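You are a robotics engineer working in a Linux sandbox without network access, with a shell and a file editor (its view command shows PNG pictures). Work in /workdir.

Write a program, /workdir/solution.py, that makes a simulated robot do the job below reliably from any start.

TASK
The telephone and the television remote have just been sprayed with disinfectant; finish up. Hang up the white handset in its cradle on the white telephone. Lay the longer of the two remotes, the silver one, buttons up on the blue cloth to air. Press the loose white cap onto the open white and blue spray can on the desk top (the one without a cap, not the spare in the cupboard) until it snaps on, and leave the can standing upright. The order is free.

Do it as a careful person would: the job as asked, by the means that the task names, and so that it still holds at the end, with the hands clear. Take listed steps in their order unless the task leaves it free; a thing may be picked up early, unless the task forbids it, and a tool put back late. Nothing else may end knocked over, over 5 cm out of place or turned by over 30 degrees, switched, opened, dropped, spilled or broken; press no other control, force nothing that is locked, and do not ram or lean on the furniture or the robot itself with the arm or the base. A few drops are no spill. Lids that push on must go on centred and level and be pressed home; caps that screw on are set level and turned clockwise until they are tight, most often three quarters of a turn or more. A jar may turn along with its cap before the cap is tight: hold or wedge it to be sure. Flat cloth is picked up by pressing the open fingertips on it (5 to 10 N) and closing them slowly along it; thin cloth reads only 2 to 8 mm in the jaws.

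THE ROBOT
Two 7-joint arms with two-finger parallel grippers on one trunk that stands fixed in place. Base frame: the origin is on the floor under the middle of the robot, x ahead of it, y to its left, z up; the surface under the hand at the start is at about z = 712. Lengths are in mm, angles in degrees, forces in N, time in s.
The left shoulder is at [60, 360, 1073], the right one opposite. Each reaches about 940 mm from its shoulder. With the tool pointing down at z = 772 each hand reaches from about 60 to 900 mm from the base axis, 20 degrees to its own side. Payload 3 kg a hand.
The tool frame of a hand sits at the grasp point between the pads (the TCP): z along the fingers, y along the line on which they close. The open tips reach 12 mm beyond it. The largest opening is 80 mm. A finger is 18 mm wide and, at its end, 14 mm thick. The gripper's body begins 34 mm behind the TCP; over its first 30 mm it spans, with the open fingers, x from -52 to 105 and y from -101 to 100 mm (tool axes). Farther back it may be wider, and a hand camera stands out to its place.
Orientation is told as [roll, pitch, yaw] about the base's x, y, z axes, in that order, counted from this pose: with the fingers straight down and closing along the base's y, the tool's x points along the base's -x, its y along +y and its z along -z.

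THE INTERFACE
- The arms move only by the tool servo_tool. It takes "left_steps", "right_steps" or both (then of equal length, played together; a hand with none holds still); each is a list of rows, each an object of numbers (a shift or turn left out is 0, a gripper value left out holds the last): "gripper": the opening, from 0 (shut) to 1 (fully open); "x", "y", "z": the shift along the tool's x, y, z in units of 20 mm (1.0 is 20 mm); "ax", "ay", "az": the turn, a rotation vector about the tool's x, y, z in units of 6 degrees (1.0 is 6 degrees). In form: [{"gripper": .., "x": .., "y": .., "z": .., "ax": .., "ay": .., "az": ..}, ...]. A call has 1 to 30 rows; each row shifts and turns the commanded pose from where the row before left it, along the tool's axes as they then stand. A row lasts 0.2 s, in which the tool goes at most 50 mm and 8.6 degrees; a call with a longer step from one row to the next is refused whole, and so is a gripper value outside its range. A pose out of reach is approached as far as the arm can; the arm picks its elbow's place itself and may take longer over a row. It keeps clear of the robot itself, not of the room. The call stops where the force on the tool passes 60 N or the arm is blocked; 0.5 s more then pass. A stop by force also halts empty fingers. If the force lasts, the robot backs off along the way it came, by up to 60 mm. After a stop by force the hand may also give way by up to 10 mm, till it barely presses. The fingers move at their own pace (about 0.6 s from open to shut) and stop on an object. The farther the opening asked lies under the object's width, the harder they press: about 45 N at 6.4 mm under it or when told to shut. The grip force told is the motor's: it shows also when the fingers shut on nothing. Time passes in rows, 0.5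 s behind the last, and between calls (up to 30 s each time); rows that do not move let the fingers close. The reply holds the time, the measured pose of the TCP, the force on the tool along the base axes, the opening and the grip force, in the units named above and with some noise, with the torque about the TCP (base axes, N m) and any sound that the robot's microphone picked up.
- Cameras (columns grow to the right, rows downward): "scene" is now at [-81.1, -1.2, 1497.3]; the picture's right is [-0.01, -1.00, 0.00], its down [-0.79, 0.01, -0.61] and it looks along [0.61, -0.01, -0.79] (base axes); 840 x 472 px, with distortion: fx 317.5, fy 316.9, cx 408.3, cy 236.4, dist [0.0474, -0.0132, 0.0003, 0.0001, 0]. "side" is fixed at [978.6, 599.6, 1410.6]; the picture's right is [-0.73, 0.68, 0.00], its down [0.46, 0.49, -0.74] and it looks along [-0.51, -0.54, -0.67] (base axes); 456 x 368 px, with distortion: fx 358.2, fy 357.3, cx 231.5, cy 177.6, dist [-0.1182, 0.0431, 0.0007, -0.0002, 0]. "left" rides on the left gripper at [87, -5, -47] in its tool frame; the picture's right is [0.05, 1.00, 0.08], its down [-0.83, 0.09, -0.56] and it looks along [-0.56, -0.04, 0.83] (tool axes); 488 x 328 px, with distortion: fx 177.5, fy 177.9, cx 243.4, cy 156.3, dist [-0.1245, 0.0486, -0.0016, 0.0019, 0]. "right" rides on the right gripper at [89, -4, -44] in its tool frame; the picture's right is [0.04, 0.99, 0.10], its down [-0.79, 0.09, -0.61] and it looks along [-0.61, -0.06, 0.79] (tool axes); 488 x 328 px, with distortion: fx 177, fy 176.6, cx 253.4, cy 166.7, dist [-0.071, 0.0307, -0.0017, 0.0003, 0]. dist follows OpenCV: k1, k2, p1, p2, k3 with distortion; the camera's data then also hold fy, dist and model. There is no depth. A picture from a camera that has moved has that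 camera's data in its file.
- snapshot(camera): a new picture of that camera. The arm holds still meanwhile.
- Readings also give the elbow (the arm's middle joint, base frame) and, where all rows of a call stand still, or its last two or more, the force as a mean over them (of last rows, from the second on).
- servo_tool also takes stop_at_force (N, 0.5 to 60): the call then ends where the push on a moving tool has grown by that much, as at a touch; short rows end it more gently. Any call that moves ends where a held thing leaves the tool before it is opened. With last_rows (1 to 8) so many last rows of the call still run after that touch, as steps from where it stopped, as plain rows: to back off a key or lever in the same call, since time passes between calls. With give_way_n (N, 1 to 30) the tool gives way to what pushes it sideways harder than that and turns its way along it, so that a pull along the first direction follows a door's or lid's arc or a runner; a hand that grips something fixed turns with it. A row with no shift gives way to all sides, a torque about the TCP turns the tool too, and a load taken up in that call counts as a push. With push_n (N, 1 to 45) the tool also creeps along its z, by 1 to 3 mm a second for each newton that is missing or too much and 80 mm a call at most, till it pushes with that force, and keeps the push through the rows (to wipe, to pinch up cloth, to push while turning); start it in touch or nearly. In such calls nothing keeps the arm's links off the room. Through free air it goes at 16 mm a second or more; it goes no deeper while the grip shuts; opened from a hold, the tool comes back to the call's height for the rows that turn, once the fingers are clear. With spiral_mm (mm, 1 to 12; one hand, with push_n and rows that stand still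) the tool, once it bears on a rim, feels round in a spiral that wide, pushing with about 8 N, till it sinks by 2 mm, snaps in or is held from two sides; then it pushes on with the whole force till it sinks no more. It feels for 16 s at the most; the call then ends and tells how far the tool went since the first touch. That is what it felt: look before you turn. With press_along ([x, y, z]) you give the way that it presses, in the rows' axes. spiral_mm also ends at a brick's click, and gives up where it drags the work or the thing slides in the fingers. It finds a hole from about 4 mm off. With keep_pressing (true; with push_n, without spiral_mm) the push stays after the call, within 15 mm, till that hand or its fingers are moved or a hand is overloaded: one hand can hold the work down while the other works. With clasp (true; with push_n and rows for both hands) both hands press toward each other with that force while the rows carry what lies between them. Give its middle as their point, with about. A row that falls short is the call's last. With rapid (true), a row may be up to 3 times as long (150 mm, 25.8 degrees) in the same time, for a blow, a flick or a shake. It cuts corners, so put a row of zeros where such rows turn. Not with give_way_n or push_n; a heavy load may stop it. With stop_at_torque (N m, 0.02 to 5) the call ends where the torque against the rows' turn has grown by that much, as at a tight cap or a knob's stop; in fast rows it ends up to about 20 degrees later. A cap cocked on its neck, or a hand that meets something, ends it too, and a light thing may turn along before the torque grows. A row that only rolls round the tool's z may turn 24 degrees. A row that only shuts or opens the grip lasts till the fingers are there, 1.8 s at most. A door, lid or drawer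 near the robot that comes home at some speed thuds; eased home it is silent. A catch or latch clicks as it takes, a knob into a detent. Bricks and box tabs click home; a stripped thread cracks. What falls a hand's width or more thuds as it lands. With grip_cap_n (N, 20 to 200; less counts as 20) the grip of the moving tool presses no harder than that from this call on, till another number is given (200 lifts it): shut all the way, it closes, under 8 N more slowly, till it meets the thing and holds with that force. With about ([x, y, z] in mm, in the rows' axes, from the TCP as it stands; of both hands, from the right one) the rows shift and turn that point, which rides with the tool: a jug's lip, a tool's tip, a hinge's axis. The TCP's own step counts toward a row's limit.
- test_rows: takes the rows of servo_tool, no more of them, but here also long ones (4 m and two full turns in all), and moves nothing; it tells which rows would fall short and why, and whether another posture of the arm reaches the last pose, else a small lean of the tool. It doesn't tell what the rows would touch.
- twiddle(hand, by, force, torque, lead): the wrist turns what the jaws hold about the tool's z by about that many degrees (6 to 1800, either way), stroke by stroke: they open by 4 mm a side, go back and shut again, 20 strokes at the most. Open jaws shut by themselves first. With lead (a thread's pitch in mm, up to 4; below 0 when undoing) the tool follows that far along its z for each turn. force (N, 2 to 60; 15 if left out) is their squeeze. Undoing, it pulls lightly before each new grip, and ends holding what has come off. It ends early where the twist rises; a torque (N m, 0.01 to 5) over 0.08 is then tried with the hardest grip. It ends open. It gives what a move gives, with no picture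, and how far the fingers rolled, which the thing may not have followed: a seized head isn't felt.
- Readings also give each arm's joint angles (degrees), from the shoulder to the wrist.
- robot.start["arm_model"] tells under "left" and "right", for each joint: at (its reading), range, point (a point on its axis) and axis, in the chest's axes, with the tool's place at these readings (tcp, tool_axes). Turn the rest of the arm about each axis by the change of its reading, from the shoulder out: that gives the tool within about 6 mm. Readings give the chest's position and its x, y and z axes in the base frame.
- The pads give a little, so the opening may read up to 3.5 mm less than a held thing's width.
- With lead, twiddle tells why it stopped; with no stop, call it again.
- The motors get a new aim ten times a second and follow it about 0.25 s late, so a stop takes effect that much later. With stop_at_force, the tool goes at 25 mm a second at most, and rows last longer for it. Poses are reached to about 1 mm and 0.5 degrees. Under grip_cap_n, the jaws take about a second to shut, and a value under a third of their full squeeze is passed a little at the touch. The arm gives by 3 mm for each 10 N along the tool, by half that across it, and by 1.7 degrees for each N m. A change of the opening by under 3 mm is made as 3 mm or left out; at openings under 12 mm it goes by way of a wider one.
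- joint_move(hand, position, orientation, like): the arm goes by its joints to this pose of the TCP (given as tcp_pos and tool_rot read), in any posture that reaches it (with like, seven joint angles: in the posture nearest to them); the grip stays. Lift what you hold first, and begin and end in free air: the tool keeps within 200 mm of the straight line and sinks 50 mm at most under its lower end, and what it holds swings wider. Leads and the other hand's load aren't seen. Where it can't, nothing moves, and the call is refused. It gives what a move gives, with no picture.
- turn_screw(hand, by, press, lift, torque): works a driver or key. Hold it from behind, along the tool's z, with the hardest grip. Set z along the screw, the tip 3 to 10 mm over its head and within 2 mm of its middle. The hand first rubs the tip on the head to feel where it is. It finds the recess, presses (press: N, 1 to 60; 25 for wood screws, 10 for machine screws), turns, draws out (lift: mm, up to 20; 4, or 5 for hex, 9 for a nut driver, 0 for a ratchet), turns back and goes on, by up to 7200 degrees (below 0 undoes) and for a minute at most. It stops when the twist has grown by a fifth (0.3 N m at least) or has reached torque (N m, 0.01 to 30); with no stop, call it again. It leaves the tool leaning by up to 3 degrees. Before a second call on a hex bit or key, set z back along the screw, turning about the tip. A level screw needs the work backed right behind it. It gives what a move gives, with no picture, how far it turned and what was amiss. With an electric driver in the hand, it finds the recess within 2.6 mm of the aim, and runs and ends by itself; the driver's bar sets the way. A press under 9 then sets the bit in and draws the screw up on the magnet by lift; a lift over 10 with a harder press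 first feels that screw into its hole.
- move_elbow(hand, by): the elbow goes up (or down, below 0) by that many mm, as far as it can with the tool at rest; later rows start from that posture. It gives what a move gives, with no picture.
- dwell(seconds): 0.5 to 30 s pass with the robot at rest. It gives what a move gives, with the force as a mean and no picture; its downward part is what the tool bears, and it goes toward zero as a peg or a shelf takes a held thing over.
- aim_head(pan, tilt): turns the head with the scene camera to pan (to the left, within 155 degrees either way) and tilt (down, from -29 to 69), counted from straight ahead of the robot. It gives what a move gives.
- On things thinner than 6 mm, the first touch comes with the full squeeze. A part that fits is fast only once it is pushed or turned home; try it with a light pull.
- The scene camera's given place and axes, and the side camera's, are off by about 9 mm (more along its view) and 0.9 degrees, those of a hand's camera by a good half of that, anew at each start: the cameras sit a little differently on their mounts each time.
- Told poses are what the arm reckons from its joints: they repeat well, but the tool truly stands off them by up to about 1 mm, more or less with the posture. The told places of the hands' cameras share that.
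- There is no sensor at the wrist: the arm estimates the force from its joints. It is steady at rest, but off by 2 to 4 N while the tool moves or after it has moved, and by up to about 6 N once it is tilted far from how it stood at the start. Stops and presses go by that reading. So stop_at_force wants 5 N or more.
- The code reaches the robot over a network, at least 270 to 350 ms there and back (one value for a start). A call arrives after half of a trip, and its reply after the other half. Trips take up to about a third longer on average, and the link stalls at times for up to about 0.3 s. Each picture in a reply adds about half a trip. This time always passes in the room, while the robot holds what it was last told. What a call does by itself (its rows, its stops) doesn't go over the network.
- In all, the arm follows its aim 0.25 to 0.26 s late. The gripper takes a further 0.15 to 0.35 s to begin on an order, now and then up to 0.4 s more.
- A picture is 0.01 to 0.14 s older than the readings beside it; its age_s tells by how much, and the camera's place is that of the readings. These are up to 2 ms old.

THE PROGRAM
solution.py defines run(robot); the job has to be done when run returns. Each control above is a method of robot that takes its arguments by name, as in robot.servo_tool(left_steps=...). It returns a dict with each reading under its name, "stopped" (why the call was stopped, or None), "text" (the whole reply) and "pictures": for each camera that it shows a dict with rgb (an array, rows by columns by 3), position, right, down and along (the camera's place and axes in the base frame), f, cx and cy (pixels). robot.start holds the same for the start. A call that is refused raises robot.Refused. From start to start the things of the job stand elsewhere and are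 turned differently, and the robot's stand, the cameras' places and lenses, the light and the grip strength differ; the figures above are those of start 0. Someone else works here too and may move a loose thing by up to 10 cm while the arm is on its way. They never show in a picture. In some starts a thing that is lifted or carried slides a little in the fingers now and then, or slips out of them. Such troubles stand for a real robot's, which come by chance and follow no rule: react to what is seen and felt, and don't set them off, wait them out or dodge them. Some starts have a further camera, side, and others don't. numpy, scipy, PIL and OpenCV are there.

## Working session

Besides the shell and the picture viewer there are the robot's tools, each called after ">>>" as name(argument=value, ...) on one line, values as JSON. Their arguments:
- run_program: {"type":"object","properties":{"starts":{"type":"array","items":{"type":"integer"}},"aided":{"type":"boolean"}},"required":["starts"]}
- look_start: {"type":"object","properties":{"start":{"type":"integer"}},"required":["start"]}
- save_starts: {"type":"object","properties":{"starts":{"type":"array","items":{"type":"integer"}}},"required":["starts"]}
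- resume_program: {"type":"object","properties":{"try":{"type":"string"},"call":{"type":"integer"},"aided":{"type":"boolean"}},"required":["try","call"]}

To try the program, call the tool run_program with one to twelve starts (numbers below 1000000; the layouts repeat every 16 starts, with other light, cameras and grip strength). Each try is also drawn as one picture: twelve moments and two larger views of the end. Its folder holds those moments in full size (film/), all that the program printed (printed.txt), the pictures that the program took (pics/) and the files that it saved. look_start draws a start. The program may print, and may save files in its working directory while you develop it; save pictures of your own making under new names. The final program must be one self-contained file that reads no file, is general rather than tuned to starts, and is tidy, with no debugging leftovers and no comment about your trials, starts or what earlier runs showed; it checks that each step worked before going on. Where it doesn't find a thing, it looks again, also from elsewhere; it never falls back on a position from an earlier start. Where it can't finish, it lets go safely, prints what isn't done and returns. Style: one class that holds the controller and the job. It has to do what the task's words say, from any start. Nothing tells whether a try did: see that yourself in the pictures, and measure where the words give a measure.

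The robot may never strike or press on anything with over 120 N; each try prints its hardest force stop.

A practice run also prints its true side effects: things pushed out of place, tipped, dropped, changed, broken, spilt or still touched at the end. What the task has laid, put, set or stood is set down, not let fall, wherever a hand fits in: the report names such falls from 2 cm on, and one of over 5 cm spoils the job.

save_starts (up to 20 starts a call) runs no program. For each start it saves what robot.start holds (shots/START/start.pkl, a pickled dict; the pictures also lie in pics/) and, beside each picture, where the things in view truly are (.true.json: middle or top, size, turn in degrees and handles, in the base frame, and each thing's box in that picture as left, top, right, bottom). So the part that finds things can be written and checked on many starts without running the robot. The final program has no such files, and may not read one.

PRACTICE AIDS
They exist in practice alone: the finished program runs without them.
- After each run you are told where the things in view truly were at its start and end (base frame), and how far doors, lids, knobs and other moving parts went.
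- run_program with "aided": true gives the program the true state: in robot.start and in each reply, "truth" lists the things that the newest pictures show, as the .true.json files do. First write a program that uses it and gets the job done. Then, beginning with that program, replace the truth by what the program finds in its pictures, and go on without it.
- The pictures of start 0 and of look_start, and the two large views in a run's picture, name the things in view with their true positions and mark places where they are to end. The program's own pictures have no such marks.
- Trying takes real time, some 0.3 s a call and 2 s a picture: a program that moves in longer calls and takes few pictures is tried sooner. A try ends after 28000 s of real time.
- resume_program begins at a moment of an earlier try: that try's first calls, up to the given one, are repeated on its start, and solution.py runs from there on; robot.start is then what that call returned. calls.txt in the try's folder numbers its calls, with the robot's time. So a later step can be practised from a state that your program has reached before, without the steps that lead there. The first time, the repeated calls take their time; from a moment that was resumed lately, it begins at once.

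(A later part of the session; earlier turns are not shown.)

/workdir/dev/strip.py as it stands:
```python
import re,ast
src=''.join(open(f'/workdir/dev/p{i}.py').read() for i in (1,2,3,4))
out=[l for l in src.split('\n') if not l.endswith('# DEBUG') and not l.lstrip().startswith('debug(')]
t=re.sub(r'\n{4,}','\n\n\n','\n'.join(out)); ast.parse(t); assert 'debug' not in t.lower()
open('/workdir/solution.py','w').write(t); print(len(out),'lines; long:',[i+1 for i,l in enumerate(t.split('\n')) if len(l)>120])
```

>>> run_program(starts=[247,250,253])

```text
start 247: the program ran to its end; ended at 1181 s after 550 calls; force stops 0; side effects: none; picture: runs/046_start247/film.png
truly, at the start (base frame, mm): telephone handset middle [743.0, -84.0, 805.0], turned -35.0 degrees; telephone cradle top [768.0, 200.0, 817.0], turned -88.0 degrees; television remote middle [442.0, -341.0, 794.0], turned -156.0 degrees; blue screen cloth middle [462.0, 22.0, 786.0], its own corners [[542.0, 108.0, 786.0], [381.0, 101.0, 785.0], [388.0, -57.0, 785.0], [546.0, -51.0, 785.0]], 100% lying open; disinfectant spray can middle [796.0, -264.0, 869.0], turned -69.0 degrees; stereo power button middle [555.0, 597.0, 875.0], slid to -0.0 (shut 0.0, open 2.0); stereo tuning knob middle [569.0, 657.0, 886.0], turned to 0.0 degrees (shut 0.0, open 270.0); disinfectant spray button middle [796.0, -264.0, 967.0], slid to -0.0 (shut 0.0, open 3.0); stereo source button middle [588.0, 598.0, 875.0], slid to -0.0 (shut 0.0, open 2.0); green fogger cap middle [548.0, -131.0, 920.0], turned 171.0 degrees; black cleaner cap middle [544.0, -613.0, 954.0], turned 177.0 degrees; stereo disc lid middle [692.0, 615.0, 876.0], turned to -0.0 degrees (shut 0.0, open 100.0); music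 disc middle [691.0, 624.0, 866.0], turned -148.0 degrees; television remote last channel button middle [499.0, -316.0, 807.0], slid to -0.0 (shut 0.0, open 1.0); green fogger can middle [548.0, -131.0, 850.0], turned 171.0 degrees; television remote number eight button middle [460.0, -333.0, 807.0], slid to -0.0 (shut 0.0, open 1.0)
truly, at the end (base frame, mm): telephone handset middle [767.0, 200.0, 840.0], turned -88.0 degrees; telephone cradle top [768.0, 200.0, 817.0], turned -88.0 degrees; television remote middle [476.0, -9.0, 799.0], turned 167.0 degrees; blue screen cloth middle [476.0, -8.0, 785.0], its own corners [[590.0, 25.0, 786.0], [449.0, 101.0, 785.0], [369.0, -39.0, 785.0], [510.0, -113.0, 785.0]], 100% lying open; disinfectant spray can middle [796.0, -265.0, 869.0], turned -69.0 degrees; black cleaner cap middle [544.0, -613.0, 954.0], turned 177.0 degrees; stereo power button middle [555.0, 597.0, 875.0], slid to -0.0 (shut 0.0, open 2.0); stereo tuning knob middle [569.0, 657.0, 886.0], turned to 0.0 degrees (shut 0.0, open 270.0); black screen cleaner can middle [544.0, -613.0, 862.0], turned 177.0 degrees; stereo source button middle [588.0, 598.0, 875.0], slid to -0.0 (shut 0.0, open 2.0); card case lid middle [544.0, -495.0, 793.0], turned to -0.0 degrees (shut 0.0, open 115.0); metal card case middle [544.0, -496.0, 787.0], turned -126.0 degrees; black memory stick middle [585.0, -594.0, 787.0], turned -176.0 degrees
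truly, parts that move: stereo power button slides from 0 (shut) to 2 (open) mm: -0 at the start, -0 to -0 on the way, -0 at the end; stereo tuning knob turns from 0 (shut) to 270 (open) degrees: 0 at the start, 0 to 0 on the way, 0 at the end; disinfectant spray button slides from 0 (shut) to 3 (open) mm: -0 at the start, -0 to -0 on the way, -0 at the end; stereo source button slides from 0 (shut) to 2 (open) mm: -0 at the start, -0 to -0 on the way, -0 at the end; stereo disc lid turns from 0 (shut) to 100 (open) degrees: -0 at the start, -0 to -0 on the way, -0 at the end; television remote last channel button slides from 0 (shut) to 1 (open) mm: -0 at the start, -0 to -0 on the way, -0 at the end; television remote number eight button slides from 0 (shut) to 1 (open) mm: -0 at the start, -0 to -0 on the way, -0 at the end; television remote number nine button slides from 0 (shut) to 1 (open) mm: -0 at the start, -0 to -0 on the way, -0 at the end
believed place shifted: handset [ -9. -77.   0.]
Trouble: the handset is no longer where it was
believed place shifted: phone [-33. -16.   0.]
Trouble: the handset does not come down on the phone
believed place shifted: cap [-19. -23.   0.]
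Trouble: the cap is no longer where it was
believed place shifted: can [-30. -81.   0.]
Trouble: the can is no longer where it was
believed place shifted: remote [-22. -63.   0.]
Trouble: the remote is no longer where it was
believed place shifted: cloth [-25. -33.   0.]
All done.

start 250: the program ran to its end; ended at 878 s after 419 calls; force stops 0; side effects: none; picture: runs/046_start250/film.png
truly, at the start (base frame, mm): telephone handset middle [659.0, 146.0, 748.0], turned -61.0 degrees; telephone cradle top [667.0, 356.0, 759.0], turned -88.0 degrees; television remote middle [368.0, -198.0, 738.0], turned 177.0 degrees; blue screen cloth middle [381.0, 192.0, 730.0], its own corners [[455.0, 272.0, 730.0], [306.0, 266.0, 729.0], [312.0, 118.0, 729.0], [459.0, 123.0, 729.0]], 100% lying open; disinfectant spray can middle [623.0, -30.0, 808.0], turned -158.0 degrees; disinfectant spray button middle [623.0, -30.0, 899.0], slid to -0.0 (shut 0.0, open 2.0); black cleaner cap middle [456.0, -400.0, 887.0], turned 177.0 degrees; telephone redial key middle [619.0, 291.0, 761.0], slid to -0.0 (shut 0.0, open 2.0); telephone star key middle [646.0, 296.0, 761.0], slid to -0.0 (shut 0.0, open 2.0); telephone flash key middle [620.0, 260.0, 761.0], slid to -0.0 (shut 0.0, open 2.0); telephone number zero key middle [647.0, 276.0, 761.0], slid to -0.0 (shut 0.0, open 2.0); telephone number seven key middle [666.0, 297.0, 761.0], slid to -0.0 (shut 0.0, open 2.0); order sheet middle [607.0, -295.0, 727.0], its own corners [[702.0, -153.0, 727.0], [493.0, -167.0, 727.0], [511.0, -437.0, 727.0], [720.0, -423.0, 727.0]], 100% lying open; telephone hash key middle [647.0, 256.0, 761.0], slid to -0.0 (shut 0.0, open 2.0); telephone number eight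 key middle [666.0, 277.0, 761.0], slid to -0.0 (shut 0.0, open 2.0); television remote last channel button middle [426.0, -201.0, 750.0], slid to -0.0 (shut 0.0, open 1.0)
truly, at the end (base frame, mm): telephone handset middle [667.0, 355.0, 781.0], turned -87.0 degrees; telephone cradle top [667.0, 356.0, 759.0], turned -88.0 degrees; television remote middle [395.0, 181.0, 742.0], turned 135.0 degrees; blue screen cloth middle [381.0, 192.0, 730.0], its own corners [[447.0, 273.0, 728.0], [305.0, 267.0, 729.0], [312.0, 117.0, 729.0], [461.0, 125.0, 729.0]], 100% lying open; disinfectant spray can middle [624.0, -31.0, 808.0], turned -158.0 degrees; black cleaner cap middle [456.0, -400.0, 887.0], turned 177.0 degrees; stereo power button middle [468.0, 727.0, 814.0], slid to -0.0 (shut 0.0, open 2.0); stereo source button middle [499.0, 728.0, 814.0], slid to -0.0 (shut 0.0, open 2.0); stereo tuning knob middle [482.0, 783.0, 824.0], turned to 0.0 degrees (shut 0.0, open 270.0); black screen cleaner can middle [456.0, -400.0, 801.0], turned 177.0 degrees; second binder clip lever middle [502.0, -613.0, 750.0], turned to -0.0 degrees (shut 0.0, open 38.0); binder clip middle [501.0, -607.0, 739.0], turned 8.0 degrees
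truly, parts that move: disinfectant spray button slides from 0 (shut) to 2 (open) mm: -0 at the start, -0 to -0 on the way, -0 at the end; telephone redial key slides from 0 (shut) to 2 (open) mm: -0 at the start, -0 to -0 on the way, -0 at the end; telephone star key slides from 0 (shut) to 2 (open) mm: -0 at the start, -0 to -0 on the way, -0 at the end; telephone flash key slides from 0 (shut) to 2 (open) mm: -0 at the start, -0 to -0 on the way, -0 at the end; telephone number zero key slides from 0 (shut) to 2 (open) mm: -0 at the start, -0 to -0 on the way, -0 at the end; telephone number seven key slides from 0 (shut) to 2 (open) mm: -0 at the start, -0 to -0 on the way, -0 at the end; telephone hash key slides from 0 (shut) to 2 (open) mm: -0 at the start, -0 to -0 on the way, -0 at the end; telephone number eight key slides from 0 (shut) to 2 (open) mm: -0 at the start, -0 to -0 on the way, -0 at the end
believed place shifted: handset [-42. -70.   0.]
Trouble: the handset is no longer where it was
believed place shifted: phone [-9. 42.  0.]
Trouble: the handset slipped out of the fingers
believed place shifted: cap [-33.  78.   0.]
Trouble: the cap is no longer where it was
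believed place shifted: can [-34.  16.   0.]
Trouble: the can is no longer where it was
believed place shifted: remote [-42.   8.   0.]
All done.

start 253: the program ran to its end; ended at 1035 s after 503 calls; force stops 0; side effects: none; picture: runs/046_start253/film.png
truly, at the start (base frame, mm): telephone handset middle [813.0, -15.0, 819.0], turned -80.0 degrees; telephone cradle top [789.0, 170.0, 831.0], turned -87.0 degrees; television remote middle [485.0, -400.0, 808.0], turned -168.0 degrees; blue screen cloth middle [484.0, -13.0, 799.0], its own corners [[562.0, 75.0, 800.0], [401.0, 65.0, 799.0], [410.0, -94.0, 799.0], [569.0, -85.0, 799.0]], 100% lying open; disinfectant spray can middle [823.0, -185.0, 884.0], turned -123.0 degrees; green fogger cap middle [555.0, -166.0, 935.0], turned -108.0 degrees; green fogger can middle [555.0, -166.0, 864.0], turned -108.0 degrees; television remote last channel button middle [546.0, -387.0, 821.0], slid to -0.0 (shut 0.0, open 1.0); television remote number zero button middle [524.0, -391.0, 821.0], slid to -0.0 (shut 0.0, open 1.0); television remote number nine button middle [501.0, -381.0, 821.0], slid to -0.0 (shut 0.0, open 1.0); television remote number eight button middle [504.0, -395.0, 821.0], slid to -0.0 (shut 0.0, open 1.0); disinfectant spray button middle [823.0, -185.0, 982.0], slid to -0.0 (shut 0.0, open 3.0); stereo remote back button middle [478.0, -276.0, 818.0], slid to -0.0 (shut 0.0, open 1.0); television remote number six button middle [482.0, -385.0, 821.0], slid to -0.0 (shut 0.0, open 1.0); stereo remote next track button middle [484.0, -256.0, 818.0], slid to -0.0 (shut 0.0, open 1.0); television remote number seven button middle [507.0, -410.0, 821.0], slid to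 -0.0 (shut 0.0, open 1.0)
truly, at the end (base frame, mm): telephone handset middle [785.0, 170.0, 854.0], turned -87.0 degrees; telephone cradle top [789.0, 170.0, 831.0], turned -87.0 degrees; television remote middle [486.0, -15.0, 813.0], turned -150.0 degrees; blue screen cloth middle [485.0, -13.0, 799.0], its own corners [[565.0, 73.0, 799.0], [403.0, 67.0, 799.0], [410.0, -94.0, 799.0], [569.0, -85.0, 799.0]], 100% lying open; disinfectant spray can middle [823.0, -185.0, 884.0], turned -123.0 degrees; black cleaner cap middle [576.0, -650.0, 969.0], turned 178.0 degrees; stereo power button middle [567.0, 567.0, 890.0], slid to -0.0 (shut 0.0, open 2.0); stereo tuning knob middle [581.0, 627.0, 901.0], turned to 0.0 degrees (shut 0.0, open 270.0); black screen cleaner can middle [576.0, -650.0, 876.0], turned 178.0 degrees; stereo source button middle [601.0, 569.0, 890.0], slid to -0.0 (shut 0.0, open 2.0); card case lid middle [574.0, -532.0, 806.0], turned to -0.0 degrees (shut 0.0, open 115.0); metal card case middle [575.0, -532.0, 800.0], turned -125.0 degrees
truly, parts that move: television remote last channel button slides from 0 (shut) to 1 (open) mm: -0 at the start, -0 to -0 on the way, -0 at the end; television remote number zero button slides from 0 (shut) to 1 (open) mm: -0 at the start, -0 to -0 on the way, -0 at the end; television remote number nine button slides from 0 (shut) to 1 (open) mm: -0 at the start, -0 to -0 on the way, -0 at the end; television remote number eight button slides from 0 (shut) to 1 (open) mm: -0 at the start, -0 to -0 on the way, -0 at the end; disinfectant spray button slides from 0 (shut) to 3 (open) mm: -0 at the start, -0 to -0 on the way, -0 at the end; stereo remote back button slides from 0 (shut) to 1 (open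) mm: -0 at the start, -0 to -0 on the way, -0 at the end; television remote number six button slides from 0 (shut) to 1 (open) mm: -0 at the start, -0 to -0 on the way, -0 at the end; stereo remote next track button slides from 0 (shut) to 1 (open) mm: -0 at the start, -0 to -0 on the way, -0 at the end
believed place shifted: handset [-39. -68.   0.]
Trouble: the handset is no longer where it was
believed place shifted: phone [-69.  -2.   0.]
Trouble: the phone is no longer where it was
believed place shifted: cap [-55.  50.   0.]
Trouble: the cap is no longer where it was
believed place shifted: can [-13.  32.   0.]
Trouble: the can is no longer where it was
believed place shifted: remote [-38.  39.   0.]
Trouble: the remote is no longer where it was
believed place shifted: cloth [-42.  22.   0.]
All done.
```

```bash
cd /workdir && python dev/strip.py
```

```text
1646 lines; long: []
```

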